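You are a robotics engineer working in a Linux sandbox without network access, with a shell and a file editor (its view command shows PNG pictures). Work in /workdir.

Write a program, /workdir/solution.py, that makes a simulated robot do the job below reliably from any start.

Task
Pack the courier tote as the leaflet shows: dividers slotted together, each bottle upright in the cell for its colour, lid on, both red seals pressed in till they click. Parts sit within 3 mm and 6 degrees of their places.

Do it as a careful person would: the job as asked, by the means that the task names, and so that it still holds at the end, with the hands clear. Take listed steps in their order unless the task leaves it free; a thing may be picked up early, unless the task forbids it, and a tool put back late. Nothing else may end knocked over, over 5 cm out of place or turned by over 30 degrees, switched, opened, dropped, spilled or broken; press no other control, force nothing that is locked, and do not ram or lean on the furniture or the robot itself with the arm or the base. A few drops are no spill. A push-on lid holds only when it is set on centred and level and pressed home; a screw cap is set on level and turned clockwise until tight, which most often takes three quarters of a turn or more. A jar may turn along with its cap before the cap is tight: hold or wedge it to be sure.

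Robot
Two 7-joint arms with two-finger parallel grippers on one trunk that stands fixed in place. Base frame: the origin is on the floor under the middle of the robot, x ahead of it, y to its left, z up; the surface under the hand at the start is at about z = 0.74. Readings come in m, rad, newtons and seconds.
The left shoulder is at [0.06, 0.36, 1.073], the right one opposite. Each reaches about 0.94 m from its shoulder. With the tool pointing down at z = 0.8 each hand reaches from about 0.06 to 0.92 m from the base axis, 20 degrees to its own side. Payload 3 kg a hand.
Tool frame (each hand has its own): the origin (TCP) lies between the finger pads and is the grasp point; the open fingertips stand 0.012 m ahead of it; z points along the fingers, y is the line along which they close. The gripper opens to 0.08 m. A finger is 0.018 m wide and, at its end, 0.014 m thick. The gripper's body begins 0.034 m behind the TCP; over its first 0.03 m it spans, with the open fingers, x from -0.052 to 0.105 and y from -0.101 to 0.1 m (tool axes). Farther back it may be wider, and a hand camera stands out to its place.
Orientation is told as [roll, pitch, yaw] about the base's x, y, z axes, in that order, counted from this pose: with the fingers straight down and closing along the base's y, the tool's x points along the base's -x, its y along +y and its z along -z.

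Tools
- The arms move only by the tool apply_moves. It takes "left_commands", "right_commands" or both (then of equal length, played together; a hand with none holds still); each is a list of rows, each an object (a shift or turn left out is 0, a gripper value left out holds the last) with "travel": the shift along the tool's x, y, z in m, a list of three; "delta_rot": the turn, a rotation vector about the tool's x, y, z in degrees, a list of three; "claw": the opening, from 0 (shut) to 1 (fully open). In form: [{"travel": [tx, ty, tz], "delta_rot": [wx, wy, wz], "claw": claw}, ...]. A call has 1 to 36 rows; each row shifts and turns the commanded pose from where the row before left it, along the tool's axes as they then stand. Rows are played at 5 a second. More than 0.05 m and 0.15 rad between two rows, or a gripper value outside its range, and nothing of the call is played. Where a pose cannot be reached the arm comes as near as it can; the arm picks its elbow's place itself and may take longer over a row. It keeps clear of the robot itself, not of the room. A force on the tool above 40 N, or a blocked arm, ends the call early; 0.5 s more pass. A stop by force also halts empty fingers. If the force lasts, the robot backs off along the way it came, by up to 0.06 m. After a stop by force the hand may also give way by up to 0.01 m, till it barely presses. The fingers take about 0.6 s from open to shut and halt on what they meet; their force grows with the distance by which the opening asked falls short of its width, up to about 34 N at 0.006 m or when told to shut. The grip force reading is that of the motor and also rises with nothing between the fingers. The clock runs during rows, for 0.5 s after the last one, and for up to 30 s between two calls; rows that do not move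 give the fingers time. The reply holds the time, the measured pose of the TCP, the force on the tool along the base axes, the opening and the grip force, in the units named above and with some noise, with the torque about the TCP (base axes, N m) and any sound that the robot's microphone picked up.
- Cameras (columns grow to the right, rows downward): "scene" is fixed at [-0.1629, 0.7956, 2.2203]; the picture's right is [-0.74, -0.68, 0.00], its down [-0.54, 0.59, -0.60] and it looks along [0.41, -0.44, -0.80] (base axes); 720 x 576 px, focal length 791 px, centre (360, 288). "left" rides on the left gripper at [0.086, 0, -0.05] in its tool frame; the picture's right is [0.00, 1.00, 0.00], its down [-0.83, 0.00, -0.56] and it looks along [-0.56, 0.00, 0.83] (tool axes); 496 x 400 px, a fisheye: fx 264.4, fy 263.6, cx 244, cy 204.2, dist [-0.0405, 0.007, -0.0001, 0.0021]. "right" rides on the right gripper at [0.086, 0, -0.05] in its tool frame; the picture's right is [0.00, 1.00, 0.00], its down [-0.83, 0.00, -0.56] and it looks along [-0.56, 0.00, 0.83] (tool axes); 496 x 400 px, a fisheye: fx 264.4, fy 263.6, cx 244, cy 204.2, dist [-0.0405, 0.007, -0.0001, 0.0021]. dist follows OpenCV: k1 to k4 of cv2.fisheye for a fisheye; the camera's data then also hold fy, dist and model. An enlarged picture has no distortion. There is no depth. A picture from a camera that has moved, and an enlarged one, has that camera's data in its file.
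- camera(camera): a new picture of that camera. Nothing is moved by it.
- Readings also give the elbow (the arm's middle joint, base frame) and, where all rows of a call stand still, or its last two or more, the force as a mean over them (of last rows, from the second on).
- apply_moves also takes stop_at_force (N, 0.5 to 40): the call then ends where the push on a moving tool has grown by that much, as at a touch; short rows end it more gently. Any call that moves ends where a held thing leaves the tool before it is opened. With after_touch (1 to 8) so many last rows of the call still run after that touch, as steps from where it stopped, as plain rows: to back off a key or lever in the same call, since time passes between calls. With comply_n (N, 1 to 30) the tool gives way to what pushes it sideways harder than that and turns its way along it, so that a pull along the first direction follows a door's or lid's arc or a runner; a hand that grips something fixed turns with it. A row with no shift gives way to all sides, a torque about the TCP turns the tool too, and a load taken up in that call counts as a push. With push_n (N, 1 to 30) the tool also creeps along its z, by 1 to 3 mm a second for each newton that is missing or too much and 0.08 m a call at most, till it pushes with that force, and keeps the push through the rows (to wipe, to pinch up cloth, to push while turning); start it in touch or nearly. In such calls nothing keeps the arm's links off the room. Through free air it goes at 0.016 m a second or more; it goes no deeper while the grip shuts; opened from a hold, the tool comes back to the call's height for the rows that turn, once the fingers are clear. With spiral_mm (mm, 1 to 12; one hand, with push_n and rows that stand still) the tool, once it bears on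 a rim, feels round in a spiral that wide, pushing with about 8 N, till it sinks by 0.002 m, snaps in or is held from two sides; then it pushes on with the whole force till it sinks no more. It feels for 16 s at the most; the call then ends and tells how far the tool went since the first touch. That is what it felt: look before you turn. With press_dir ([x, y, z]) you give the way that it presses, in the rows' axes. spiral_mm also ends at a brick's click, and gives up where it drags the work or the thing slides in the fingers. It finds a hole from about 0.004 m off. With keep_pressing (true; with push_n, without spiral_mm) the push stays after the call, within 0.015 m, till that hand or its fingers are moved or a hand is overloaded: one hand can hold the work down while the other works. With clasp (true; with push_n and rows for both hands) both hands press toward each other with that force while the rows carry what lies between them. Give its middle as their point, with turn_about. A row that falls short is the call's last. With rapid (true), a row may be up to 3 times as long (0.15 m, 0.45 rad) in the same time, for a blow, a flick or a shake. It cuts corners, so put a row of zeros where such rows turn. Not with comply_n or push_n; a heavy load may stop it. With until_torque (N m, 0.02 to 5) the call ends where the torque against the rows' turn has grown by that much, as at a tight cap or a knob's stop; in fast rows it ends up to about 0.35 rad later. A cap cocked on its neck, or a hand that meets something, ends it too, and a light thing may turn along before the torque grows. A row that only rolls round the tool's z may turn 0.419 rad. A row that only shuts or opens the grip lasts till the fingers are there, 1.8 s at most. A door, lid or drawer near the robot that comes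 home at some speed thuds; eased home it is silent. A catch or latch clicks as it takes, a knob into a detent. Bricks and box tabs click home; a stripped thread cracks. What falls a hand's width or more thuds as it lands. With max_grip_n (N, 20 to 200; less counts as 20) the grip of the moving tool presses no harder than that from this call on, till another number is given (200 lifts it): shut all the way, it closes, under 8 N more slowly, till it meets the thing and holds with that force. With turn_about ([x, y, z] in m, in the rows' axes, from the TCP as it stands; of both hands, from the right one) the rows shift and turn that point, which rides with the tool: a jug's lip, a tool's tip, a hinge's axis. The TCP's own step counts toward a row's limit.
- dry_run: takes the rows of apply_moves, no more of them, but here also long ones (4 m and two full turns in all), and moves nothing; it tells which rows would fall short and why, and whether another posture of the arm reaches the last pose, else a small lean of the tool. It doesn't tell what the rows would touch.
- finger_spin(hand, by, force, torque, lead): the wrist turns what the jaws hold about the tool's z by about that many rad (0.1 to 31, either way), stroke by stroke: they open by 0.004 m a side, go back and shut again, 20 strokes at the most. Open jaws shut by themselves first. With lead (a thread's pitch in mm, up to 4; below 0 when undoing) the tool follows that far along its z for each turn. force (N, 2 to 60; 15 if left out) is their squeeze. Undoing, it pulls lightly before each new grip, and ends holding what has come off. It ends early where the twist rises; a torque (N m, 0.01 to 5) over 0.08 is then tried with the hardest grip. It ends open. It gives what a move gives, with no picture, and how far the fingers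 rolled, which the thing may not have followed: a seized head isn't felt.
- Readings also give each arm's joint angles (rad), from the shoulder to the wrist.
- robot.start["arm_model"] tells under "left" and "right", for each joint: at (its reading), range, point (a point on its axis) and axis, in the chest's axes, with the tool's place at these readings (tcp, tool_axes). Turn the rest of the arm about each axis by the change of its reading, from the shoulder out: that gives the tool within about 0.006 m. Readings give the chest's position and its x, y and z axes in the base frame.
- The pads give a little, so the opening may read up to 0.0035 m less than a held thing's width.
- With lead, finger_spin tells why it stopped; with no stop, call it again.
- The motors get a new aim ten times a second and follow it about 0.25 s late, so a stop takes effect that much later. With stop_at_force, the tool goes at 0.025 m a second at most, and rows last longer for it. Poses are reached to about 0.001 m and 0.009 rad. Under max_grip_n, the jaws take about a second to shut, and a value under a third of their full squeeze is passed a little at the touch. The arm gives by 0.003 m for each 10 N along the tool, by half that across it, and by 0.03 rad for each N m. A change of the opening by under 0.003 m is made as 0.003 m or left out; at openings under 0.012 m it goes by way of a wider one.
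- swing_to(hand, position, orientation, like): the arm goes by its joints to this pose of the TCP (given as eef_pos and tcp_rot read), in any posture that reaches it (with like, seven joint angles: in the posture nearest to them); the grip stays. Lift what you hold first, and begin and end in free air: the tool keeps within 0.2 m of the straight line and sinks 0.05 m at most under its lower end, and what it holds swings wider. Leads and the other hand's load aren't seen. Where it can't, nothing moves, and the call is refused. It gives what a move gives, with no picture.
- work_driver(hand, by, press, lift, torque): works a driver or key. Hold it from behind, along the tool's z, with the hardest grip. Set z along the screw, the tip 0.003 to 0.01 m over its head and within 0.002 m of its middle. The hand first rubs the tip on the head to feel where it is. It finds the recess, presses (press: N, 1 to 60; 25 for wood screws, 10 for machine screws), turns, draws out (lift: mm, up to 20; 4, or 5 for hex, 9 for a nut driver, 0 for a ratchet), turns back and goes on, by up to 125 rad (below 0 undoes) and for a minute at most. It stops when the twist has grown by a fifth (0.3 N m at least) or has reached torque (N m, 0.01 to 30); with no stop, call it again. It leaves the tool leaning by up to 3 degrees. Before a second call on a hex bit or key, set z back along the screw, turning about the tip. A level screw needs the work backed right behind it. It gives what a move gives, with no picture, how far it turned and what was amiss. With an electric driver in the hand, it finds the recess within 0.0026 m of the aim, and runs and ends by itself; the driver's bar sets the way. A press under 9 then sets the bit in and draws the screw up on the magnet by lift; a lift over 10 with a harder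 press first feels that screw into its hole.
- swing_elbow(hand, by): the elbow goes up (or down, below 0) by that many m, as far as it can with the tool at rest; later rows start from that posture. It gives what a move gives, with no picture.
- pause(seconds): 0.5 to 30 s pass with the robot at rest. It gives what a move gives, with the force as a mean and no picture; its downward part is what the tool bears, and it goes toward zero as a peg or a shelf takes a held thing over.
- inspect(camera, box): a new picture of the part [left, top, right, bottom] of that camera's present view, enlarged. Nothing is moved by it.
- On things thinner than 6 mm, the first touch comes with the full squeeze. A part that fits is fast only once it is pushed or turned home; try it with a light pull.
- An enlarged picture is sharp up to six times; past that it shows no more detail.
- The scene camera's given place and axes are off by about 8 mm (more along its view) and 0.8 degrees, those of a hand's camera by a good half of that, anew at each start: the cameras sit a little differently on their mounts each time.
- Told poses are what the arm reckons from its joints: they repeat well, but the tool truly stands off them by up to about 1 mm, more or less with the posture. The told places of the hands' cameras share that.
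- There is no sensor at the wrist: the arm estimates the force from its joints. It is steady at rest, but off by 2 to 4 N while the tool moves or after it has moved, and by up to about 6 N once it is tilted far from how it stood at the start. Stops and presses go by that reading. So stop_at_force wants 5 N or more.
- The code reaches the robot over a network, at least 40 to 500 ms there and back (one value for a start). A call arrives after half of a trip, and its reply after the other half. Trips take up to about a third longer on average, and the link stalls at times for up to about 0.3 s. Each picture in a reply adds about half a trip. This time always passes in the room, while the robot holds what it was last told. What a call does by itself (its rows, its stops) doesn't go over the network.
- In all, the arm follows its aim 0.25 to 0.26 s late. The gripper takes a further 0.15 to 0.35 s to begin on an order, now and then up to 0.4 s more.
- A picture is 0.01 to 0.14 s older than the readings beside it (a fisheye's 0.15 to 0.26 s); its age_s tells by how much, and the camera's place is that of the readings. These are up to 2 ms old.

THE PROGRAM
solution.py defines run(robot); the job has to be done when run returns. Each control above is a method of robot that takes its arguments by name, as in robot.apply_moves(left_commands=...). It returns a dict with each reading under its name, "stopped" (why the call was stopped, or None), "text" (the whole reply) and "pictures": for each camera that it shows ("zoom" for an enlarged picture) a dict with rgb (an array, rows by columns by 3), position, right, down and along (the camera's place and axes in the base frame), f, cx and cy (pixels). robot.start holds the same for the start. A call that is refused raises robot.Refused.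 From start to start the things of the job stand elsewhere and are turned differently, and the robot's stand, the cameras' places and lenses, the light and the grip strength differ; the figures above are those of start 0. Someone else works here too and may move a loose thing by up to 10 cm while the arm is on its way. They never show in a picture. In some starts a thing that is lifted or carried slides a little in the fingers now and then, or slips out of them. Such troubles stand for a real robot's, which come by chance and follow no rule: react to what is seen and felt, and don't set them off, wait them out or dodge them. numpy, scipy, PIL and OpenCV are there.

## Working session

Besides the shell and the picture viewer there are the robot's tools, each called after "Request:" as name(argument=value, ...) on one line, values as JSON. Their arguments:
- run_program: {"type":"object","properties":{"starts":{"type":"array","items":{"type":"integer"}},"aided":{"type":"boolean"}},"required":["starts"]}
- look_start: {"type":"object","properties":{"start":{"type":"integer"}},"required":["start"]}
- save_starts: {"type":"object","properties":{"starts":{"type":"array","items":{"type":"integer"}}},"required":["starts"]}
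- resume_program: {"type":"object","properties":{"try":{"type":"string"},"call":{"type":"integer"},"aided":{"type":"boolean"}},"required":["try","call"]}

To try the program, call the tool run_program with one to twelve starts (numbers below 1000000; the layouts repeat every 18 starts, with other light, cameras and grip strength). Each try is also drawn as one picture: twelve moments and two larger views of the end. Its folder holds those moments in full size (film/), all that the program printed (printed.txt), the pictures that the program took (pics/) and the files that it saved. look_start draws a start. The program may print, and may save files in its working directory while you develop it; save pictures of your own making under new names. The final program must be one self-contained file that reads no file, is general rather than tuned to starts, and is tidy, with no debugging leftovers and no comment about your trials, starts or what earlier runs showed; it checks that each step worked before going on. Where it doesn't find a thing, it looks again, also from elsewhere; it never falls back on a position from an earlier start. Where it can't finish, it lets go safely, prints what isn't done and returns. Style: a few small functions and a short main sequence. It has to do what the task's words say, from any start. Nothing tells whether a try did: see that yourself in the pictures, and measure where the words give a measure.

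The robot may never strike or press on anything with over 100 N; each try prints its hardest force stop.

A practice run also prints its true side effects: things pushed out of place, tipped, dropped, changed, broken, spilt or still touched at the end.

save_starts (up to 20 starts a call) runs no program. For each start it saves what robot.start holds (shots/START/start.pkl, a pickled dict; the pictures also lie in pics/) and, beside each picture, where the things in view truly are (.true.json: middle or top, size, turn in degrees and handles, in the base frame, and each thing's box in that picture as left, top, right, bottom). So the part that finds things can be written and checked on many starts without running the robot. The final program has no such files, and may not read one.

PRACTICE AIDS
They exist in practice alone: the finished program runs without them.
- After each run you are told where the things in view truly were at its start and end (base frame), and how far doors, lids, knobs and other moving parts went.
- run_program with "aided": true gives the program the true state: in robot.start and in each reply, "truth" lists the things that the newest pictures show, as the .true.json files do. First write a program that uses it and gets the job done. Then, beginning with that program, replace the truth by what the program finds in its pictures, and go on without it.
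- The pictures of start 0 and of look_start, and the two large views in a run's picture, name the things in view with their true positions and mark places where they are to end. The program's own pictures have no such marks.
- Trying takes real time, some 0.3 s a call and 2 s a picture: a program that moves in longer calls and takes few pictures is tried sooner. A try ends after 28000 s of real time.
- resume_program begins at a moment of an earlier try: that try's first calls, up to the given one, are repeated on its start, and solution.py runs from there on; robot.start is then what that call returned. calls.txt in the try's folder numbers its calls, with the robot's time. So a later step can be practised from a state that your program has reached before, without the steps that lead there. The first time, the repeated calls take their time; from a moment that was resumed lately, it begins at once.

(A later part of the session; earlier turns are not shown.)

```bash
cd /workdir && cat src/c_arm.py && cat src/d_bench.py
```

```text
# ------------------------------------------------------------------ the arms

class Trouble(Exception):
    """A step did not go as planned."""


@dataclass
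class Pose:
    """Where a TCP is. At yaw 0 the camera is on the robot's side; a positive pitch raises it."""
    at: np.ndarray
    yaw: float = 0.0
    pitch: float = 0.0
    roll: float = 0.0

    @staticmethod
    def of(tool):
        roll, pitch, yaw = Rotation.from_matrix((tool @ DOWN)[:3, :3]).as_euler("xyz", degrees=True)
        return Pose(tool[:3, 3].copy(), yaw, pitch, roll)

    def tool(self):
        return frame(self.at, self.yaw, self.pitch, self.roll) @ DOWN

    def up(self, by):
        return Pose(self.at + np.array([0, 0, by]), self.yaw, self.pitch, self.roll)

    def at_least(self, height):
        return self.up(max(0.0, height - self.at[2]))

    def numbers(self):
        return np.r_[self.at, self.yaw, self.pitch, self.roll]


def rows_through(poses, step, turn=8.0):
    """Rows that lead along straight lines from the first pose through the others."""
    rows, last = [], poses[0].tool()
    for a, b in zip(poses, poses[1:]):
        change = b.numbers() - a.numbers()
        count = np.ceil(max(np.linalg.norm(change[:3]) / step, np.linalg.norm(change[3:]) / turn))
        for share in np.arange(1, count + 1) / max(count, 1):
            numbers = a.numbers() + share * change
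            tool = Pose(numbers[:3], *numbers[3:]).tool()
            delta, last = np.linalg.inv(last) @ tool, tool
            rows.append({"travel": delta[:3, 3].tolist(),
                         "delta_rot": Rotation.from_matrix(delta[:3, :3]).as_rotvec(degrees=True).tolist()})
    return rows


def via_cruise(start, goal):
    return [start.at_least(CRUISE), goal.at_least(CRUISE), goal]


class Arm:
    CAMERA = mm(86, 0, -50)
    FULL_STRETCH, YAW_RANGE = 0.714, 148

    def __init__(self, robot, name):
        self.robot, self.name, self.reading = robot, name, robot.start
        self.side = 1 if name == "left" else -1
        self.shoulder = np.add(robot.start["arm_model"][name]["point"][0], robot.start["chest position"])
        self.mount, self.wood = np.zeros(6), None
        self.other, self.parked, self.still = None, False, True

    def read(self, what):
        return self.reading[f"{self.name}_{what}"]

    def opening(self):
        return self.read("gripper_width")

    def pose(self):
        roll, pitch, yaw = np.degrees(self.read("tcp_rot"))
        return self.unwound(Pose(np.array(self.read("eef_pos")), yaw, pitch, roll))

    def tool(self):
        return self.pose().tool()

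    def wrist(self, pose):
        """The wrist's centre at that pose, the two ends of its housing and a point of the forearm."""
        along = pose.tool()[:3, 2]
        flange = pose.at - 0.207 * along
        inward = np.cross(along, np.cross(self.shoulder - flange, along))
        inward /= np.linalg.norm(inward)
        centre, across = flange + 0.088 * inward, 0.075 * np.cross(along, inward)
        return np.array([centre, centre + across, centre - across, centre + 0.12 * (self.shoulder - centre)])

    def stretch(self, pose):
        return np.linalg.norm(self.wrist(pose)[0] - self.shoulder)

    def middle_yaw(self, at):
        """The yaw at which the last joint is half way between its stops."""
        return heading(at - self.shoulder) - 45 * self.side

    def unwound(self, pose):
        middle = self.middle_yaw(pose.at)
        return Pose(pose.at, middle + wrap(pose.yaw - middle), pose.pitch, pose.roll)

    def reaches(self, pose):
        return (self.stretch(pose) < self.FULL_STRETCH
                and abs(pose.yaw - self.middle_yaw(pose.at)) < self.YAW_RANGE)

    def can_follow(self, poses):
        self.other.park()
        rows = rows_through([self.pose()] + poses, 0.4, 40)
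        try:
            text = self.robot.dry_run(**{f"{self.name}_commands": rows or [{}]})["text"]
        except self.robot.Refused:
            return False
        return "would fall short" not in text

    def play(self, rows, **options):
        """Plays the rows; tells whether something stopped them."""
        self.parked = self.still = False
        for first in range(0, len(rows), 36):
            self.reading = self.robot.apply_moves(**{f"{self.name}_commands": rows[first:first + 36]},
                                                  **options)
            if "left the tool" in (self.reading["stopped"] or ""):
                raise Trouble("the part slipped out of the fingers")
            if self.reading["stopped"]:
                return True
        return False

    def move(self, *poses, step=45 * MM, opening=None, **options):
        """Moves through the poses; tells whether something stopped it."""
        rows = rows_through([self.pose(), *poses], step) + [{}]
        if opening is not None:
            rows[0] = dict(rows[0], claw=min(1.0, opening / 0.08))
        return self.play(rows, **options)

    def feel(self, goal, force=7.0, step=5 * MM):
        """Moves toward the goal until it touches something; tells whether it did."""
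        return self.move(goal, step=step, stop_at_force=force)

    def travel(self, goal):
        """Goes to the goal over everything that stands on the table."""
        self.other.park()
        if self.move(*via_cruise(self.pose(), goal)) or np.linalg.norm(self.pose().at - goal.at) > 0.02:
            raise Trouble(f"the {self.name} arm did not get to its place")

    def park(self):
        if not self.parked:
            self.move(*via_cruise(self.pose(), Pose(np.array([0.40, 0.6 * self.side, TABLE + 0.3]))))
        self.parked = True

    def grip(self, opening):
        self.play([{"claw": min(1.0, opening / 0.08)}])

    def look(self, points=None, margin=15 * MM):
        """A picture of everything, or an enlarged one of those points."""
        if not self.still:
            self.reading, self.still = self.robot.pause(seconds=0.6), True
        if points is None:
            return View(self.robot.camera(camera=self.name)["pictures"][self.name], self)
        local = apply(np.linalg.inv(self.tool() @ frame(self.CAMERA, 90) @ frame(roll=-34.2)), points)
        radius = np.hypot(local[:, 0], local[:, 1]) + 1e-9
        lens = self.robot.start["pictures"][self.name]
        pixels = local[:, :2] * (0.98 * lens["f"] * np.arctan2(radius, local[:, 2]) / radius)[:, None]
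        pad = lens["f"] * margin / np.linalg.norm(local, axis=1).min()
        size = np.array(lens["rgb"].shape[1::-1])
        low = np.clip(pixels.min(0) + [lens["cx"], lens["cy"]] - pad, 0, size - 40)
        high = np.clip(pixels.max(0) + [lens["cx"], lens["cy"]] + pad, low + 40, size)
        reply = self.robot.inspect(camera=self.name, box=[*map(float, low), *map(float, high)])
        return View(reply["pictures"]["zoom"], self)

    def viewpoint(self, target, yaw, height, pitch=0.0, off_axis=10):
        """A pose from which the camera, that high over the target, sees it so many degrees above its axis."""
        for lean in sorted(range(-40, 41, 5), key=lambda lean: abs(lean - pitch)):
            ahead = height * np.tan(np.radians(34 - off_axis - lean))
            camera = apply(frame(target, yaw), [-ahead, 0, height])
            pose = self.unwound(Pose(camera - apply(frame(yaw=yaw, pitch=lean) @ DOWN, self.CAMERA), yaw, lean))
            if self.reaches(pose) and self.stretch(pose) < 0.69:
                return pose
        return None

# ------------------------------------------------------------------ what stands where

SURVEY = {"right": [(0.52, -0.3), (0.78, -0.3), (0.52, -0.02)], "left": [(0.52, 0.3), (0.78, 0.34), (0.76, 0.06)]}
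MAP_STEP = 4 * MM
MAP_X, MAP_Y = np.meshgrid(*[np.arange(low, high, MAP_STEP) for low, high in WORK_AREA])


@lru_cache
def hand_points(opening):
    """Points on the hand's skin (tool frame), and the margin that each stands for."""
    points, margins = [], []
    for k, piece in enumerate(hand_pieces(opening)):
        low, high, step = piece.min(0), piece.max(0), (4 if k < 6 else 9) * MM
        cloud = np.array(list(product(*[np.linspace(a, b, int((b - a) / step) + 2) for a, b in zip(low, high)])))
        points.append(cloud[(np.isclose(cloud, low) | np.isclose(cloud, high)).any(1)])
        margins.append(np.full(len(points[-1]), 0 if k < 6 else 3 * MM))
    return np.vstack(points), np.concatenate(margins)


def columns(thing):
    """Each solid piece of the thing as its top and the half-planes that bound its plan."""
    for piece in thing.shape.solid or thing.shape.pieces:
        points = apply(thing.pose, piece)
        yield points[:, 2].max(), ConvexHull(points[:, :2]).equations


def racked(rack, slot):
    shape = LONG_DIVIDER if slot == RACK_SLOTS[0] else SHORT_DIVIDER
    return Thing(shape, rack.pose @ frame(mm(slot, 0, RACK_FLOOR), 90))


class Bench:
    """What is known about the table and the parts on it."""

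    def __init__(self, robot):
        self.left, self.right = self.arms = Arm(robot, "left"), Arm(robot, "right")
        self.left.other, self.right.other = self.right, self.left
        self.tote, self.loose, self.slots = None, [], list(RACK_SLOTS)
        self.seats = []             # the packed parts, posed in the tote's frame
        self.held = None            # the plan for the part that is in a hand
        self.calibrated = self.surveyed = False
        self.back, self.room = np.full(len(MAP_Y), WORK_AREA[0][1]), None

    def of(self, shape):
        return [thing for thing in self.loose if thing.shape is shape]

    def packed(self, *shapes):
        return [replace(part, pose=self.tote.pose @ part.pose) for part in self.seats
                if part.shape in shapes or not shapes]

    def pack(self, shape, seat):
        self.seats.append(Thing(shape, seat))
        at = self.packed()[-1].at
        self.loose = [thing for thing in self.loose if np.linalg.norm(thing.at - at) > 0.02]

    def arm_over(self, at):
        """The arm that is best placed to work straight down on that point, and its pose there."""
        options = [(arm, Pose(at, arm.middle_yaw(at) + 45 * arm.side)) for arm in self.arms]
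        return min(options, key=lambda o: max(o[0].stretch(o[1]), 0.66) + 0.02 * o[0].parked)

    def survey(self, yaw):
        views, zooms = self.overview(yaw)
        self.find_tote(views)
        if not self.calibrated:
            self.calibrate(views)
        self.take_stock(views)
        self.map_table(views)
        self.loose += self.search([[zoom] for zoom in zooms], 2, (SEAL, 0), (SEAL, 20), (SEAL, 101))
        self.surveyed = True

    def overview(self, yaw):
        """Views from over each part of the table, and enlarged ones of whatever might be a seal."""
        views, zooms, spotted = [], [], []
        for arm in self.arms[::-1]:
            poses = [arm.viewpoint(np.array([x, y, TABLE]), yaw * arm.side, 0.4, 10) for x, y in SURVEY[arm.name]]
            if self.seats:
                poses.append(arm.viewpoint(self.tote.at, yaw * arm.side, 0.36, 0, 26))
            for pose in filter(None, poses):
                arm.travel(pose)
                if arm.opening() < 0.07:
                    arm.grip(0.08)
                views.append(arm.look())
                zooms += [arm.look([spot], 35 * MM) for spot in self.red_spots(views[-1], spotted)]
        return views, zooms

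    @staticmethod
    def red_spots(view, spotted):
        """The view's red patches, each only as long as it hasn't been enlarged from two sides."""
        for spot in spots(view, SEAL):
            if np.linalg.norm(view.local(spot)) < 0.6 and sum(np.linalg.norm(spot - s) < 0.03 for s in spotted) < 2:
                spotted.append(spot)
                yield spot

    def find_tote(self, views):
        """Finds the tote, by its lid once that is on; its x axis points to the left at first and keeps its sense."""
        if not self.calibrated:
            found = [tote for view in views for tote in detect([view], TOTE, spread=(0.03, 0.03, 0.01, 0, 0, 0.3))]
        elif self.packed(LID):
            found = detect(views, LID, lift=RIM - LID_LIP)
        else:
            found = detect(views, TOTE) + [fit(replace(self.tote), views)]
        best = max(found, key=lambda thing: thing.seen, default=None)
        if best is None or best.seen < SURE:
            raise Trouble("the tote is not to be seen")
        former = self.tote.yaw if self.calibrated else 90
        self.tote = Thing(TOTE, frame([*best.at[:2], TABLE], former + wrap(2 * (best.yaw - former)) / 2))

    def calibrate(self, views):
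        """Finds, by the tote, how each camera sits on its hand."""
        top = self.tote.at + mm(0, 0, RIM)
        for arm in self.arms[::-1]:
            arm.mount, close = np.zeros(6), []
            for turn, height, pitch in ((100, 0.23, 0), (35, 0.3, 15), (-35, 0.2, 0), (-100, 0.25, 0), (0, 0.22, -20)):
                pose = arm.viewpoint(top, arm.middle_yaw(top) + turn * arm.side, height, pitch)
                if pose:
                    arm.travel(pose)
                    close.append(arm.look(self.tote.corners()))
            fit(self.tote, close, calibrate=True)
            fit(self.tote, close + [view for view in views if view.arm is arm], 4 * MM, calibrate=True)
            if min(match_edges(view, self.tote, 1.5 * MM)[1] for view in close) < SURE:
                raise Trouble("the views of the tote do not agree")
        self.calibrated = True

    def search(self, groups, count, *haunts):
        """The loose parts of a kind that there are so many of, from groups of views that are read together.

        Each haunt is a shape and a height (mm) at which such a part may rest, the likeliest first.
        """
        packed, found = self.packed(haunts[0][0]), []
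        for shape, lift in haunts:
            if len(found) + len(packed) < count:
                found += [thing for views in groups
                          for thing in detect(views, shape, count, lift, ASKEW if lift else ON_TABLE)
                          if all(np.linalg.norm(thing.middle - part.middle) > 0.02 for part in packed)
                          and thing.middle[0] < np.interp(thing.middle[1], MAP_Y[:, 0], self.back) + 0.02]
                found = distinct(found, 0.03)
        return found[:count - len(packed)]

    def take_stock(self, views):
        """Lists the larger parts that are still to be packed, also those that have fallen somewhere."""
        self.loose = self.search([views], 1, (RACK, 0))
        self.loose += [racked(rack, slot) for rack in self.of(RACK) for slot in self.slots]
        self.loose += self.search([views], 1, (LID, 0), (LID, 10), (LID, 95), (LID, 50))
        for colour, bottle in BOTTLES.items():
            self.loose += self.search([views], 2, (bottle, 0), *[(FALLEN[colour], lift) for lift in (0, 15, 70, 95, 40)])
            for thing in self.of(bottle):
                if (np.abs(apply(np.linalg.inv(self.tote.pose), thing.at)[:2]) < mm(101, 51)).all():
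                    thing.at[2] = TABLE + FLOOR * MM

    def map_table(self, views):
        """Maps the leaflets' foot line, and the distance to anything unknown."""
        table = np.dstack([MAP_X, MAP_Y, np.full(MAP_X.shape, TABLE)])
        known = np.uint8(np.any([view.sample(view.mask("wood"), table) > 0.9 for view in views], axis=0))
        for thing in self.loose + [self.tote]:
            cells = (thing.corners()[:, :2] - [MAP_X[0, 0], MAP_Y[0, 0]]) / MAP_STEP
            plan = cv2.fillConvexPoly(np.zeros_like(known), cv2.convexHull(np.int32(cells)), 1)
            known |= cv2.dilate(plan, np.ones((5, 5)))
        hidden = cv2.blur(np.float32(known == 0), (26, 1), anchor=(0, 0)) > 0.9
        self.back = minimum_filter1d(np.where(hidden & (MAP_X > 0.7), MAP_X, WORK_AREA[0][1]).min(1), 9)
        self.room = cv2.distanceTransform(known, cv2.DIST_L2, 3) * MAP_STEP

    def free_places(self):
        """Places on the table with nothing around them, the roomiest first."""
        x, y, room = (grid[::12, ::12].ravel() for grid in (MAP_X, MAP_Y, self.room))
        for thing in self.loose + [self.tote]:
            for _, sides in columns(thing):
                room = np.minimum(room, (np.c_[x, y] @ sides[:, :2].T + sides[:, 2]).max(1))
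        rating = np.minimum(room, 0.15) - 0.25 * np.hypot(x - 0.55, y)
        return [np.array([x[k], y[k], TABLE]) for k in np.argsort(-rating) if room[k] > 0.06 and x[k] > 0.38]

    def clearance(self, arm, pose, hand, obstacles):
        """How far the hand at that pose, and on its way down to it, stays from everything."""
        points = np.vstack([apply(pose.tool(), hand[0]), arm.wrist(pose)])
        margins = np.r_[hand[1], [57 * MM] * 4]
        heights = points[:, 2] - margins
        if heights.min() < TABLE + 0.9 * MM:
            return -1.0
        leaning = np.interp(points[:, 1], MAP_Y[:, 0], self.back) + 0.6 * (heights - TABLE)
        least = (leaning - points[:, 0] - margins).min()
        for top, sides in obstacles:
            low = heights < top + 1.5 * MM
            if low.any():
                least = min(least, ((points[low, :2] @ sides[:, :2].T + sides[:, 2]).max(1) - margins[low]).min())
        return least


# ------------------------------------------------------------------ choosing a grasp

@dataclass(eq=False)
class Hold:
    """A way to hold a part: the tool in the part's frame, and the openings that go with it."""
    tool: np.ndarray
    width: float
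    spare: float                # added to the width on the way to the part
    slack: float                # added to it to let go
    cost: float = 0.0


@dataclass
class Plan:
    arm: Arm
    thing: Thing
    hold: Hold
    start: np.ndarray           # the part's pose, or one that looks the same
    goal: np.ndarray
    score: float
    guide: Thing = None         # what the part stands in, and is found by

    def pose(self, part):
        return self.arm.unwound(Pose.of(part @ self.hold.tool))

    def holds(self):
        return 0.6 * self.hold.width - MM < self.arm.opening() < self.hold.width + 4 * MM


def alike(pose, symmetry):
    return [pose @ frame(yaw=yaw) for yaw in range(0, 360, symmetry or 15)]


def standing(thing, pose):
    """The poses in which the thing would rest just as in that one."""
    return alike(pose, thing.shape.symmetry) if pose[2, 2] > 0.9 else [pose]


def best_pose(bench, arm, hold, parts, hand, obstacles, enough):
    """Of those poses of a part, the one at which the arm has most room and ease, with its score."""
    rated = []
    for part in parts:
        pose = arm.unwound(Pose.of(part @ hold.tool))
        if arm.reaches(pose) and arm.reaches(pose.at_least(CRUISE)):
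            room = bench.clearance(arm, pose, hand, obstacles)
            strain = (max(0.0, arm.stretch(pose) - 0.66) / 0.05
                      + max(0.0, abs(pose.yaw - arm.middle_yaw(pose.at)) - 60) / 200)
            if room > 0.15 * enough:
                rated.append((2 * np.sqrt(min(room / enough, 1.0)) + 10 * min(room, 0.02) - strain, part))
    return max(rated, key=lambda pair: pair[0], default=None)


def plans(bench, thing, holds, goals, enough=12 * MM):
    """The ways to bring the thing to one of the goals, best first."""
    others = [other for other in bench.loose + bench.packed() + [bench.tote] if other is not thing]
    obstacles = [column for other in others for column in columns(other)]
    starts = standing(thing, thing.pose)
    found = []
    for hold in holds:
        hands = hand_points(hold.width + hold.spare), hand_points(hold.width + hold.slack)
        for arm in bench.arms:
            start = best_pose(bench, arm, hold, starts, hands[0], obstacles, max(enough, hold.spare - 2 * MM))
            goal = start and best_pose(bench, arm, hold, goals, hands[1], obstacles, enough)
            if goal:
                found.append(Plan(arm, thing, hold, start[1], goal[1], start[0] + goal[0] - hold.cost - 0.3 * arm.parked))
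    return sorted(found, key=lambda plan: -plan.score)


def holding(at, yaw=0.0, pitch=0.0, shift=(0, 0, 0)):
    """The tool in a part's frame, turned about that point and then shifted along its own axes (mm)."""
    return Pose(mm(*at), yaw, pitch).tool() @ frame(mm(*shift))


def pinching(height, yaw, pitch):
    """The tool with its pads over a part's middle and their lowest corner that high (mm)."""
    half = 9 * (np.cos(np.radians(pitch)) + abs(np.sin(np.radians(pitch))))
    return holding((0, 0, height + half), yaw, pitch, (0, 0, -3))


DIVIDER_HOLDS = [Hold(holding((0, 0, DIVIDER_HEIGHT - 3)), 3 * MM, 18 * MM, 12 * MM)]
BOTTLE_HOLDS = [Hold(holding((0, 0, BOTTLE_HEIGHT - 6), 0, pitch, (off, 0, -8)), 22 * MM, 14 * MM, 2 * MM,
                     abs(pitch) / 20 + abs(off) / 15) for pitch in (0, -10, 10, -18, 20) for off in (0, -5, 5)]
CELL_HOLDS = [replace(hold, spare=4 * MM) for hold in BOTTLE_HOLDS]
FALLEN_HOLDS = [Hold(np.linalg.inv(FALLEN["pink"].rest) @ holding((-36, 0, 19), 180, pitch, (0, 0, -3)), 22 * MM,
                     spare * MM, 10 * MM, abs(pitch - 45) / 20 - spare / 30) for pitch in (35, 45, 55) for spare in (6, 14)]
FALLEN_LIFTS = [Hold(np.linalg.inv(FALLEN["pink"].rest) @ holding((middle, 0, 19), yaw, pitch, (0, 0, -3)), width * MM,
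                     spare * MM, 8 * MM, abs(pitch) / 30 - spare / 30) for middle, width in ((0, 38), (30, 38), (-35, 22))
                for yaw in (0, 180) for pitch in (-20, 0, 20, 40) for spare in (5, 14)]
LID_HOLDS = [Hold(pinching(LID_TOP + 2, yaw, pitch), width * MM, 10 * MM, 10 * MM, abs(pitch) / 25 + yaw / 200)
             for yaw, width in ((0, 14), (90, 70)) for pitch in (-12, -6, 0, 4, 8, 12, 18, 23, 27, 32)]
SEAL_HOLDS = [Hold(np.linalg.inv(SEAL.rest) @ pinching(1.5, 180, pitch), 16 * MM, 12 * MM, 10 * MM,
                   abs(pitch - 42) / 15) for pitch in (36, 42)]
SEAL_LIFTS = [Hold(np.linalg.inv(SEAL.rest) @ frame(mm(middle, 0, 0)) @ pinching(1.5, yaw + skew, pitch),
                   width * MM, 12 * MM, 10 * MM, abs(pitch) / 30 + abs(skew) / 30 + middle / 10)
              for yaws, middle, width, skews in (((0, 180), 0, 16, (0, -15, 15)), ((0, 180), 0, 22, (-30, 30, -45, 45)),
                                                 ((90, 270), 10, 36, (0, -15, 15)))
              for yaw in yaws for skew in skews for pitch in (-18, -9, 0, 15, 30, 42)]
```

```bash
cd /workdir && cat src/e_steps.py && cat dev.py mk.sh
```

```text
# ------------------------------------------------------------------ picking and placing

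def measure(thing, views):
    """Finds the thing again in close views; returns the motion from where it was thought to be."""
    again = fit(replace(thing), views, 8 * MM)
    note('measure', thing, again)
    if min(match_edges(view, again, 3 * MM)[1] for view in views) < SURE:
        raise Trouble(f"the {thing.shape.name} is not where it was")
    change = again.pose @ np.linalg.inv(thing.pose)
    thing.pose = again.pose
    return change


def examine(arm, thing, like):
    """A close view of the whole thing, with the hand held much like that."""
    corners = thing.corners()
    top = np.r_[thing.middle[:2], corners[:, 2].max()]
    height = max(0.15 + 0.3 * np.ptp(corners, axis=0).max(), CRUISE - 0.02 - top[2])
    return look_at(arm, arm.viewpoint(top, like.yaw, height, like.pitch), corners)


def look_at(arm, pose, points):
    if pose is None:
        raise Trouble(f"the {arm.name} camera can't get close enough")
    arm.travel(pose)
    return arm.look(points)


def choose(bench, things, holds, goals, enough=12 * MM):
    """The best plan for any of those things that its arm can follow."""
    options = [plan for thing in things for plan in plans(bench, thing, holds, goals, enough)]
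    for plan in sorted(options, key=lambda plan: -plan.score)[:8]:
        start, goal = plan.pose(plan.start), plan.pose(plan.goal)
        note('plan', plan, start, goal)
        if plan.arm.can_follow(via_cruise(plan.arm.pose(), start) + via_cruise(start, goal)):
            return plan
    return None


def arrange(bench, things, holds, goals, enough=12 * MM, lifts=None):
    """A plan for one of the things; if there is none, one of them is first set down at a better place."""
    if not things:
        raise Trouble("the part is not to be seen")
    plan = choose(bench, [thing for thing in things if thing.spread is not ASKEW], holds, goals, enough)
    for thing in things:
        if plan is None:
            places = (frame(at, yaw) @ thing.shape.rest for at in bench.free_places()[:12]
                      for yaw in range(0, 360 if thing.shape.symmetry else 1, 45))
            good = islice((place for place in places if any(
                plan.score > 3 for plan in plans(bench, replace(thing, pose=place), holds, goals, enough))), 12)
            aside = choose(bench, [thing], lifts or holds, [pose for place in good for pose in standing(thing, place)])
            if aside:
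                pick(bench, aside)
                set_down(bench, aside)
                plan = choose(bench, [thing], holds, goals, enough)
    if plan is None:
        raise Trouble(f"no hand can bring the {things[0].shape.name} to its place")
    return plan


def grasp(bench, plan, guide=None):
    """Takes hold of the planned thing, which may be found by a guide that it stands in."""
    arm, hold, thing = plan.arm, plan.hold, plan.thing
    views = [examine(arm, guide or thing, plan.pose(plan.start))]
    plan.start = measure(guide or thing, views) @ plan.start
    arm.move(plan.pose(plan.start).up(0.07), opening=hold.width + hold.spare)
    blocked = arm.feel(plan.pose(plan.start).up(28 * MM), step=10 * MM)
    if not blocked and not guide:
        plan.start = measure(thing, views + [arm.look(thing.corners())]) @ plan.start
    if blocked or arm.feel(plan.pose(plan.start).up(8 * MM)) or arm.feel(plan.pose(plan.start)):
        raise Trouble(f"the hand met something on its way to the {thing.shape.name}")
    arm.grip(0)
    if not plan.holds():
        arm.grip(hold.width + hold.spare)
        raise Trouble(f"the fingers missed the {thing.shape.name}")
    off = np.linalg.inv(plan.start @ hold.tool) @ arm.tool()    # the pads centre the thing along their y
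    plan.hold = replace(hold, tool=hold.tool @ frame(off[:3, 3] * [1, 0, 1], pitch=np.degrees(off[0, 2])))
    bench.loose.remove(thing)
    bench.held, plan.guide = plan, guide
    note('gripped', plan)


def pick(bench, plan, guide=None):
    grasp(bench, plan, guide)
    arm = plan.arm
    if arm.feel(arm.pose().up(18 * MM), force=15) or arm.move(arm.pose().at_least(CRUISE)):
        raise Trouble(f"the {plan.thing.shape.name} is caught")


def bring(plan, height, into=None):
    """Carries what is held over its place, and looks again at what it is to go into."""
    arm = plan.arm
    arm.travel(plan.pose(plan.goal).up(height))
    if into:
        view = arm.look(into.corners())
        view.hide(arm.tool() @ np.linalg.inv(plan.hold.tool), plan.thing.shape.pieces)
        plan.goal = measure(into, [view]) @ plan.goal
    note('brought', plan)


def lower(plan, stages):
    """Goes down in stages (mm over the goal), setting the hand right at each; returns how high it ended."""
    arm, goal = plan.arm, plan.pose(plan.goal)
    for height in stages:
        if not plan.holds():
            raise Trouble("the part slipped out of the fingers")
        if arm.feel(goal.up(height * MM), step=(5 if height > 2 else 1.5) * MM):
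            break
    note('lowered', arm, goal)
    return arm.pose().at[2] - goal.at[2]


def let_go(bench, plan):
    arm = plan.arm
    arm.grip(plan.hold.width + plan.hold.slack)
    plan.thing.pose, plan.thing.spread, bench.held = plan.goal, ON_TABLE, None
    bench.loose.append(plan.thing)
    if arm.feel(arm.pose().up(22 * MM)):
        raise Trouble("the hand caught on something")


def set_down(bench, plan, into=None):
    bring(plan, 0.125 if into else 0.05, into)
    lower(plan, (25, 4, -1))
    let_go(bench, plan)


def put_back(bench):
    """Returns what a hand still holds to where it was taken from."""
    plan = bench.held
    if plan and plan.holds():
        plan.goal = plan.start
        set_down(bench, plan, plan.guide)
    bench.held = None


def touch(bench, top, over=5 * MM):
    """Sets the shut fingers lightly on a point; returns the arm, and how much higher they came to rest."""
    arm, goal = bench.arm_over(top + mm(0, 0, 12))
    arm.travel(goal.up(over + 0.04))
    arm.grip(0)
    if not arm.feel(goal.up(over)):
        arm.feel(goal.up(-5 * MM), 8, 1.5 * MM)
    note('pressed', arm, goal)
    return arm, arm.pose().at[2] - goal.at[2]


def push(arm, force):
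    """Presses on with that force; tells whether something clicked."""
    arm.play([{}] * 4, push_n=force)
    note('pushed', force, arm.pose().at, arm.read('wrist_force'), arm.reading['text'][-300:])
    return any(sound in arm.reading["text"] for sound in ("snap", "click"))


# ------------------------------------------------------------------ the job

def pack_divider(bench, slot, x):
    shape, yaw, short = (LONG_DIVIDER, 0, 8) if slot == RACK_SLOTS[0] else (SHORT_DIVIDER, 90, 17)
    seat = frame(mm(x, 0, FLOOR), yaw)
    if slot in bench.slots:
        if not bench.of(RACK):
            raise Trouble("the rack is not to be seen")
        rack = bench.of(RACK)[0]
        divider = min(bench.of(shape), key=lambda thing: np.linalg.norm(thing.at - racked(rack, slot).at))
        divider.pose = racked(rack, slot).pose
        plan = choose(bench, [divider], DIVIDER_HOLDS, alike(bench.tote.pose @ seat @ frame(mm(0, 0, short)), 180))
        if plan is None:
            raise Trouble("no hand can bring the divider to the tote")
        pick(bench, plan, rack)
        bring(plan, 0.125, bench.tote)
        if lower(plan, (102 - short, 82 - short, 67 - short, 6, 0)) > 6 * MM:
            raise Trouble("the divider did not go in")
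        bench.slots.remove(slot)
        let_go(bench, plan)
    if abs(touch(bench, apply(bench.tote.pose @ seat, mm(0, 0, DIVIDER_HEIGHT)), 18 * MM)[1]) > 2.5 * MM:
        raise Trouble("the divider does not sit at its height")
    bench.pack(shape, seat)


def stand_up(bench, bottle):
    goals = [pose for at in bench.free_places()[:8] for pose in alike(frame(at), 30)]
    plan = arrange(bench, [bottle], FALLEN_HOLDS, goals, lifts=FALLEN_LIFTS)
    pick(bench, plan)
    set_down(bench, plan)
    bottle.shape = BOTTLES[bottle.shape.colour]


def off_centre(bench, bottle, seat):
    """The shift that would bring a bottle in the tote to its seat, as seen from straight above."""
    arm, pose = bench.arm_over(bottle.at + mm(0, 0, RIM))
    view = look_at(arm, arm.viewpoint(pose.at, pose.yaw - 90 * arm.side, 0.2, 0, 30), bench.tote.corners())
    bottle.pose = measure(bench.tote, [view]) @ bottle.pose
    measure(bottle, [view])
    note('off_centre', np.round(1000 * ((bench.tote.pose @ seat)[:3, 3] - bottle.at), 1))
    return (bench.tote.pose @ seat)[:3, 3] - bottle.at


def centre(bench, bottle, seat):
    """Shifts a bottle to the middle of its cell, unless it stands there or the fingers have no room."""
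    for _ in range(3):
        shift = off_centre(bench, bottle, seat)
        plan = np.linalg.norm(shift) > 2 * MM and choose(bench, [bottle], CELL_HOLDS, alike(bottle.pose, 0), 4 * MM)
        if not plan:
            return
        grasp(bench, plan, bench.tote)
        plan.goal = frame(shift) @ plan.start
        plan.arm.feel(plan.arm.pose().up(3 * MM))
        lower(plan, (3, -3))
        let_go(bench, plan)


def pack_bottle(bench, colour, x, y):
    seat = frame(mm(x, y, FLOOR))
    for bottle in bench.of(FALLEN[colour]):
        stand_up(bench, bottle)
    bottle = next((thing for thing in bench.of(BOTTLES[colour]) if thing.at[2] > TABLE + 2 * MM), None)
    if bottle is None or np.linalg.norm(off_centre(bench, bottle, seat)) > 0.02:
        things, holds = ([bottle], CELL_HOLDS) if bottle else (bench.of(BOTTLES[colour]), BOTTLE_HOLDS)
        plan = arrange(bench, things, holds, alike(bench.tote.pose @ seat, 0), 4 * MM)
        pick(bench, plan, bottle and bench.tote)
        bring(plan, 0.115, bench.tote)
        if lower(plan, (100, 65, 26, 12, 3, -3)) > 12 * MM:
            raise Trouble("the bottle did not go in")
        let_go(bench, plan)
        bottle = plan.thing
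    centre(bench, bottle, seat)
    bench.pack(bottle.shape, seat)


def close_lid(bench):
    seat = frame(mm(0, 0, RIM - LID_LIP))
    plan = arrange(bench, bench.of(LID), LID_HOLDS, alike(bench.tote.pose @ seat, 180))
    plan.goal = measure(bench.tote, [examine(plan.arm, bench.tote, plan.pose(plan.goal))]) @ plan.goal
    pick(bench, plan)
    bring(plan, 0.05)
    if not -2 * MM < lower(plan, (25, 10, 3, -4)) < 14 * MM:
        raise Trouble("the lid did not come to lie on the tote")
    let_go(bench, plan)
    handle = apply(plan.goal, mm(0, 0, HANDLE_TOP))
    arm, _ = touch(bench, handle, 10 * MM)
    push(arm, 15)
    if abs(arm.pose().at[2] - 12 * MM - handle[2]) > 2 * MM:
        raise Trouble("the lid is not seated")
    bench.pack(LID, seat)


def find_lid(bench, arm, yaw):
    """Measures the closed tote by its lid; returns the view and the motion from where it was thought to be."""
    lid = bench.packed(LID)[0]
    view = examine(arm, lid, Pose(lid.at, yaw))
    change = measure(lid, [view])
    bench.tote.pose = change @ bench.tote.pose
    return view, change


def insert_seal(bench, seat):
    goals = alike(bench.tote.pose @ seat @ frame(mm(0, 0, 8)), 0)
    plan = arrange(bench, bench.of(SEAL), SEAL_HOLDS, goals, 6 * MM, SEAL_LIFTS)
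    arm = plan.arm
    plan.goal = find_lid(bench, arm, plan.pose(plan.goal).yaw)[1] @ plan.goal
    pick(bench, plan)
    bring(plan, 0.04)
    if 2 * MM < lower(plan, (26, 15, 0)) < 20 * MM:
        arm.play([{}], push_n=8, spiral_mm=3, press_dir=(-arm.tool()[2, :3]).tolist())
        note('spiral', arm.pose().at - plan.pose(plan.goal).at, arm.reading['text'][-500:])
    if arm.pose().at[2] > plan.pose(plan.goal).at[2] + 4 * MM:
        raise Trouble("the seal did not go in")
    let_go(bench, plan)


def press_seal(bench, x):
    seat = frame(mm(x, 0, RIM - LID_LIP + LID_TOP + 8))
    for inserted in (False, True):
        arm, pose = bench.arm_over(bench.tote.at + mm(0, 0, RIM))
        view, _ = find_lid(bench, arm, pose.yaw)
        head = apply(bench.tote.pose @ seat, mm(0, 0, 8))
        if view.sample(view.mask("red"), head[None, None]) > 0.5:
            break
        if inserted:
            raise Trouble("the seal is not in its hole")
        insert_seal(bench, seat)
    arm, height = touch(bench, head, 14 * MM)
    if height < -3 * MM or not any(push(arm, force) for force in (22, 26, 30)):
        raise Trouble("the seal did not click")
    bench.pack(SEAL, seat)


def steps():
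    """The leaflet's steps in their order, each as its name, its function and its arguments."""
    for slot, x in zip(RACK_SLOTS, (0, -PITCH, 0, PITCH)):
        yield "divider", pack_divider, (slot, x)
    for y, colours in ((-PITCH / 2, BACK_ROW), (PITCH / 2, BACK_ROW[::-1])):
        for k, colour in enumerate(colours):
            yield colour + " bottle", pack_bottle, (colour, (1.5 - k) * PITCH, y)
    yield "lid", close_lid, ()
    for x in (HOLE_X, -HOLE_X):
        yield "seal", press_seal, (x,)


def persist(bench, step, arguments, troubles):
    """Does a step; after each mishap the hands are freed and the table is surveyed anew, from another side."""
    for yaw in (0, 0, 30, -30, 15, -15):
        try:
            if not bench.surveyed:
                put_back(bench)
                bench.survey(yaw)
                note('stock', [(t.shape.name, np.round(t.middle, 3).tolist(), round(float(t.seen), 2)) for t in bench.loose])
            note('step', step.__name__, arguments)
            step(bench, *arguments)
            return True
        except troubles as trouble:
            print(f"Starting this step over: {trouble}.")
            note('NOTE', trouble)
            note('trouble', bench)
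            bench.surveyed = False
    return False


def run(robot):
    bench, todo, troubles = Bench(robot), list(steps()), (Trouble, robot.Refused)
    while todo and persist(bench, *todo[0][1:], troubles):
        todo.pop(0)
    for finish in (lambda: put_back(bench), bench.left.park, bench.right.park):
        with suppress(*troubles):
            finish()
    print("Not done: " + ", ".join(name for name, *_ in todo) if todo else "The tote is packed and sealed.")
cd /workdir; cat src/a_model.py src/b_vision.py src/c_arm.py src/d_bench.py src/e_steps.py src/dev.py > solution.py; python3 -m py_compile solution.pycat: dev.py: No such file or directory
```

```bash
cd /workdir && cat src/dev.py && cat notes.py scan.py off.py && ls && ls runs | tail -30
```

```text
# ---- development only
import pickle as _pk, time as _tm, re as _re
_LOG = []; _TR = open('trace.txt', 'w'); _S = dict(t=0, truth=[], n=0, tag='survey')
def _w(*a): print('%6.1f' % _S['t'], *a, file=_TR, flush=True)
def _r(v, k=1000, d=1): return np.round(np.asarray(v, float) * k, d).tolist()
def _p(p): return '%s y%.1f p%.1f r%.1f' % (_r(p.at), p.yaw, p.pitch, p.roll)
_vinit = View.__init__
def _vlog(self, picture, arm):
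    _vinit(self, picture, arm)
    self.n = len(_LOG)
    _LOG.append(dict(pic=dict(picture, rgb=cv2.imencode('.png', picture['rgb'])[1]), hand=arm.name, tool=arm.tool(), opening=arm.opening(), mount=arm.mount.copy(), wood=arm.wood, t=_S['t'], tag=_S['tag'], truth=_S['truth']))
View.__init__ = _vlog
def _near(at, name=None):
    c = [t for t in _S['truth'] if name is None or name in t['name']]
    if not c: return ''
    t = min(c, key=lambda t: np.linalg.norm(np.subtract(t['centre'], at)))
    return 'TRUE %s %s yaw %s tilt %s z %s' % (t['name'], _r(t['centre'], d=0), t.get('yaw'), t.get('tilt'), t.get('foot_top_z'))
def note(kind, *a):
    if kind == 'step': _S['tag'] = '%s%s' % a; _w('===== call', _S['n'], *a)
    elif kind == 'measure': _w('measure #%d' % (len(_LOG) - 1), a[0].shape.name, _r(a[1].at), 'yaw %.2f' % a[1].yaw, 'moved', _r(a[1].at - a[0].at), '%.2f' % wrap(a[1].yaw - a[0].yaw), 'seen %.2f' % a[1].seen, _near(a[1].at, a[0].shape.name))
    elif kind == 'plan': _w('plan', a[0].arm.name, a[0].thing.shape.name, 'score %.2f' % a[0].score, _p(a[1]), '->', _p(a[2]))
    elif kind in ('gripped', 'lifted', 'brought', 'released'):
        plan = a[0]; arm = plan.arm
        th = plan.thing; v = arm.look(); part = arm.tool() @ np.linalg.inv(plan.hold.tool)
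        c = Thing(th.shape, part).corners(); mid = (c.min(0) + c.max(0)) / 2
        _w(kind, '#%d' % v.n, _p(arm.pose()), 'w %.1f' % (arm.opening() * 1000), 'expect', _r(mid), 'top %.1f' % (c[:, 2].max() * 1000), _near(mid, th.shape.name))
    elif kind in ('lowered', 'pressed'): _w(kind, 'off', _r(a[0].pose().at - a[1].at), _r(a[0].pose().numbers()[3:] - a[1].numbers()[3:], 1, 2), 'F', _r(a[0].read('wrist_force'), 1))
    elif kind == 'trouble':
        for arm in a[0].arms: arm.look()
    else: _w(kind, *a)
class _Spy:
    def __init__(s, robot): s.robot = robot; s.start = robot.start; s.Refused = robot.Refused
    def __getattr__(s, name):
        def call(**k):
            r = getattr(s.robot, name)(**k); _S['n'] += 1
            _S['t'] = r.get('time_s', _S['t'])
            if r.get('truth') and r.get('pictures'): _S['truth'] = r['truth']['things'] if isinstance(r['truth'], dict) else r['truth']
            snd = [l for l in r['text'].split('\n') if _re.search('sound|hear|click|thud|micro', l)]
            if r.get('stopped') or snd: _w('  call %d' % _S['n'], name, 'stopped:', str(r.get('stopped'))[:110], snd)
            return r
        return call
_run = run
def run(robot):
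    t0 = _tm.process_time()
    try:
        _run(_Spy(robot))
    finally:
        _pk.dump(_LOG, open('log.pkl', 'wb')); print('sim %.0f s, cpu %.0f s, %d calls, %d views' % (_S['t'], _tm.process_time() - t0, _S['n'], len(_LOG)))
import sys,re,glob
# python3 notes.py RUN before [pattern-to-skip]
B=int(sys.argv[2]); skip=sys.argv[3] if len(sys.argv)>3 else 'xxxx'
for d in sorted(glob.glob('/workdir/runs/%s_start*'%sys.argv[1]),key=lambda s:int(s.split('start')[1])):
    L=[l.rstrip() for l in open(d+'/trace.txt')]; step=''; last=None
    for k,l in enumerate(L):
        if '=====' in l: step=l[13:]
        if 'NOTE' in l and not re.search(skip,l) and (step[8:],l[7:])!=last:
            last=(step[8:],l[7:]); print('##',d.split('start')[1],step,l[7:])
            for m in L[max(k-B,0):k]:
                if '=====' not in m and ' stock ' not in m: print('    ',re.sub(r'; the commanded.*|stopped: stopped| foot.*','',m)[:200])
import sys,re,glob,ast,numpy as np
for d in sorted(glob.glob('/workdir/runs/%s_start*'%sys.argv[1]),key=lambda s:int(s.split('start')[1])):
    print('##',d.split('/')[-1]); step=''; shown=''
    for l in open(d+'/trace.txt'):
        l=l.rstrip(); flag=False
        if '=====' in l: step=l[7:]; continue
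        m=re.search(r'^\s*\S+ (gripped|lifted|brought).*expect (\[.*?\]) top (\S+) TRUE (.*?) (\[.*?\]) yaw (\S+) tilt (\S+) z (\[.*?\])',l)
        if m:
            e=np.array(ast.literal_eval(m[2]));t=np.array(ast.literal_eval(m[5]));z=ast.literal_eval(m[8])
            dz=z[1]*1000-float(m[3]); 
            if np.linalg.norm((e-t)[:2])>2.2 or abs(dz)>1.6 or (float(m[7])>2 and 'seal' not in m[4]): flag=True; l='%s %s %s dxy %s dz %.1f tilt %s'%(l[:7],m[1],l.split()[2],np.round((t-e)[:2],1),dz,m[7])
        m=re.search(r'measure.*moved (\[.*?\]) \S+ seen (\S+)',l)
        if m and (np.linalg.norm(ast.literal_eval(m[1]))>4 or float(m[2])<0.55): flag=True
        if ' call ' in l and 'changed by as much' not in l: flag=True
        m=re.search(r'(lowered|pressed) off (\[.*?\])',l)
        if m and (np.abs(ast.literal_eval(m[2])).max()>1.7): flag=True
        if 'NOTE' in l: flag=True
        if flag:
            if shown!=step: print(' ',step); shown=step
            print('   ',l[:int(sys.argv[2]) if len(sys.argv)>2 else 150])
import pickle,glob,json,time,sys,os
exec(''.join(open('/workdir/src/'+f).read() for f in ('a_model.py','b_vision.py','c_arm.py','d_bench.py')))
class FA:
    def __init__(s,n): s.name=n; s.wood=None; s.mount=np.zeros(6)
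    def tool(s): return s.t
    def opening(s): return s.o
def rawlog(d): return pickle.load(open(glob.glob('/workdir/runs/'+d+'/log.pkl')[0],'rb'))
def mkview(e,a=None,n=0):
    if a is None: a=FA(e['hand']); a.mount=e['mount']; a.wood=e['wood']
    a.t,a.o=e['tool'],e['opening']
    v=View(dict(e['pic'],rgb=cv2.imdecode(e['pic']['rgb'],1)),a); v.tag=e['tag']; v.n=n; return v
def load(d,upto=None):
    arms={h:FA(h) for h in('left','right')}
    return [mkview(e,arms[e['hand']],n) for n,e in enumerate(rawlog(d)[:upto])],arms
PAL=np.uint8([[120,90,50],[200,200,200],[170,170,170],[0,0,255],[60,60,255],[255,0,0],[0,255,0],[255,160,0],[140,0,200],[160,40,200],[255,140,200]])
def draw(v,things=(),kinds=False,label=''):
    im=(PAL[v.kind] if kinds else np.uint8(255*(v.lens['rgb']/255)**0.8))[...,::-1].copy(); im[v.hidden>0]//=2
    for t in things:
        pts,px,n=outline(v,t); sh,f=find_edges(v,v.mask(t.shape.colour),px,n,4)
        for p,nn,s,ff in zip(px,n,sh,f):
            if np.abs(p).max()>2000: continue
            cv2.circle(im,tuple(np.int32(p*16)),12,(0,255,255) if ff else (0,0,255),-1,cv2.LINE_AA,4)
            if ff: cv2.line(im,tuple(np.int32(p*16)),tuple(np.int32((p+nn*s*10)*16)),(0,255,0),1,cv2.LINE_AA,4)
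    cv2.putText(im,'%s %s %s'%(v.n,v.arm.name[0],label),(3,14),0,0.5,(255,255,255))
    return cv2.copyMakeBorder(im,0,496-im.shape[0],0,0,0)
def sheet(ims,f='/workdir/v/a.png',cols=4,sc=1):
    ims=list(ims)
    while len(ims)%cols: ims.append(ims[0]*0)
    cv2.imwrite(f,cv2.resize(np.vstack([np.hstack(ims[k:k+cols]) for k in range(0,len(ims),cols)]),None,fx=sc,fy=sc,interpolation=cv2.INTER_AREA))
def truth(s):
    T={}
    for c in ['scene','left','right']:
        for t in json.load(open(f'/workdir/shots/{s%18}/pics/000_{c}.true.json'))['things']: T[(t['name'],tuple(t['centre']))]=t
    return list(T.values())
class FR:
    def __init__(s,st): s.start=pickle.load(open(f'/workdir/shots/{st%18}/start.pkl','rb'))
def rebench(run):
    s=int(run.split('start')[1]); L=rawlog(run); b=Bench(FR(s)); arms={h:FA(h) for h in('left','right')}
    n=next((k for k,e in enumerate(L) if e['tag']!='survey'),len(L)); vs=[mkview(e,arms[e['hand']],k) for k,e in enumerate(L[:n])]
    sv=[v for v in vs if 'dist' in v.lens][:6]
    b.find_tote(sv)
    for h in('right','left'):
        c=[v for v in vs if v.arm.name==h and 'dist' not in v.lens and v.n>sv[-1].n+NZ(vs,sv)]
        if c: fit(b.tote,c,calibrate=True)
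        fit(b.tote,c+[v for v in sv if v.arm.name==h],reach=4*MM,calibrate=True)
    b.calibrated=True; b.take_stock(sv); b.map_table(sv); b.loose+=b.search([[v] for v in vs if 'dist' not in v.lens and v.n<sv[-1].n+1+NZ(vs,sv)],2,(SEAL,0),(SEAL,20),(SEAL,101)); b.cal=arms; return b,sv
def mapim(b):
    im=np.uint8(b.room>0)[...,None]*np.uint8([60,100,140])
    for j,x in enumerate(b.back): im[j,min(int((x-MAP_X[0,0])/MAP_STEP),im.shape[1]-1)]=(0,0,255)
    for t in b.loose+[b.tote]:
        cv2.polylines(im,[cv2.convexHull(np.int32((t.corners()[:,:2]-[MAP_X[0,0],MAP_Y[0,0]])/MAP_STEP))],True,(0,255,0))
    return cv2.resize(im[::-1],None,fx=2,fy=2,interpolation=0)

def NZ(vs,sv): return sum(np.allclose(v.tool,sv[-1].tool) for v in vs if v.n>sv[-1].n)
__pycache__
a.txt
b.txt
cells.py
g1.py
g2.py
g3.py
geo.py
hg.py
lib0.py
mk.sh
mont.py
movers.py
notes.py
off.py
pics
runs
scan.py
sheet.py
shots
show.py
solution.py
src
start0
t1.py
t10.py
t11.py
t12.py
t13.py
t14.py
t15.py
t16.py
t17.py
t18.py
t19.py
t2.py
t20.py
t3.py
t4.py
t5.py
t6.py
t7.py
t8.py
t9.py
t_detect.py
v
009_start2
009_start3
009_start5
009_start6
009_start8
009_start9
010_start18
010_start19
010_start22
010_start25
010_start28
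010_start29
010_start30
010_start31
010_start32
010_start33
010_start34
010_start35
011_start19
011_start20
011_start21
011_start23
011_start24
011_start25
011_start26
011_start28
011_start29
011_start30
011_start34
011_start35
```

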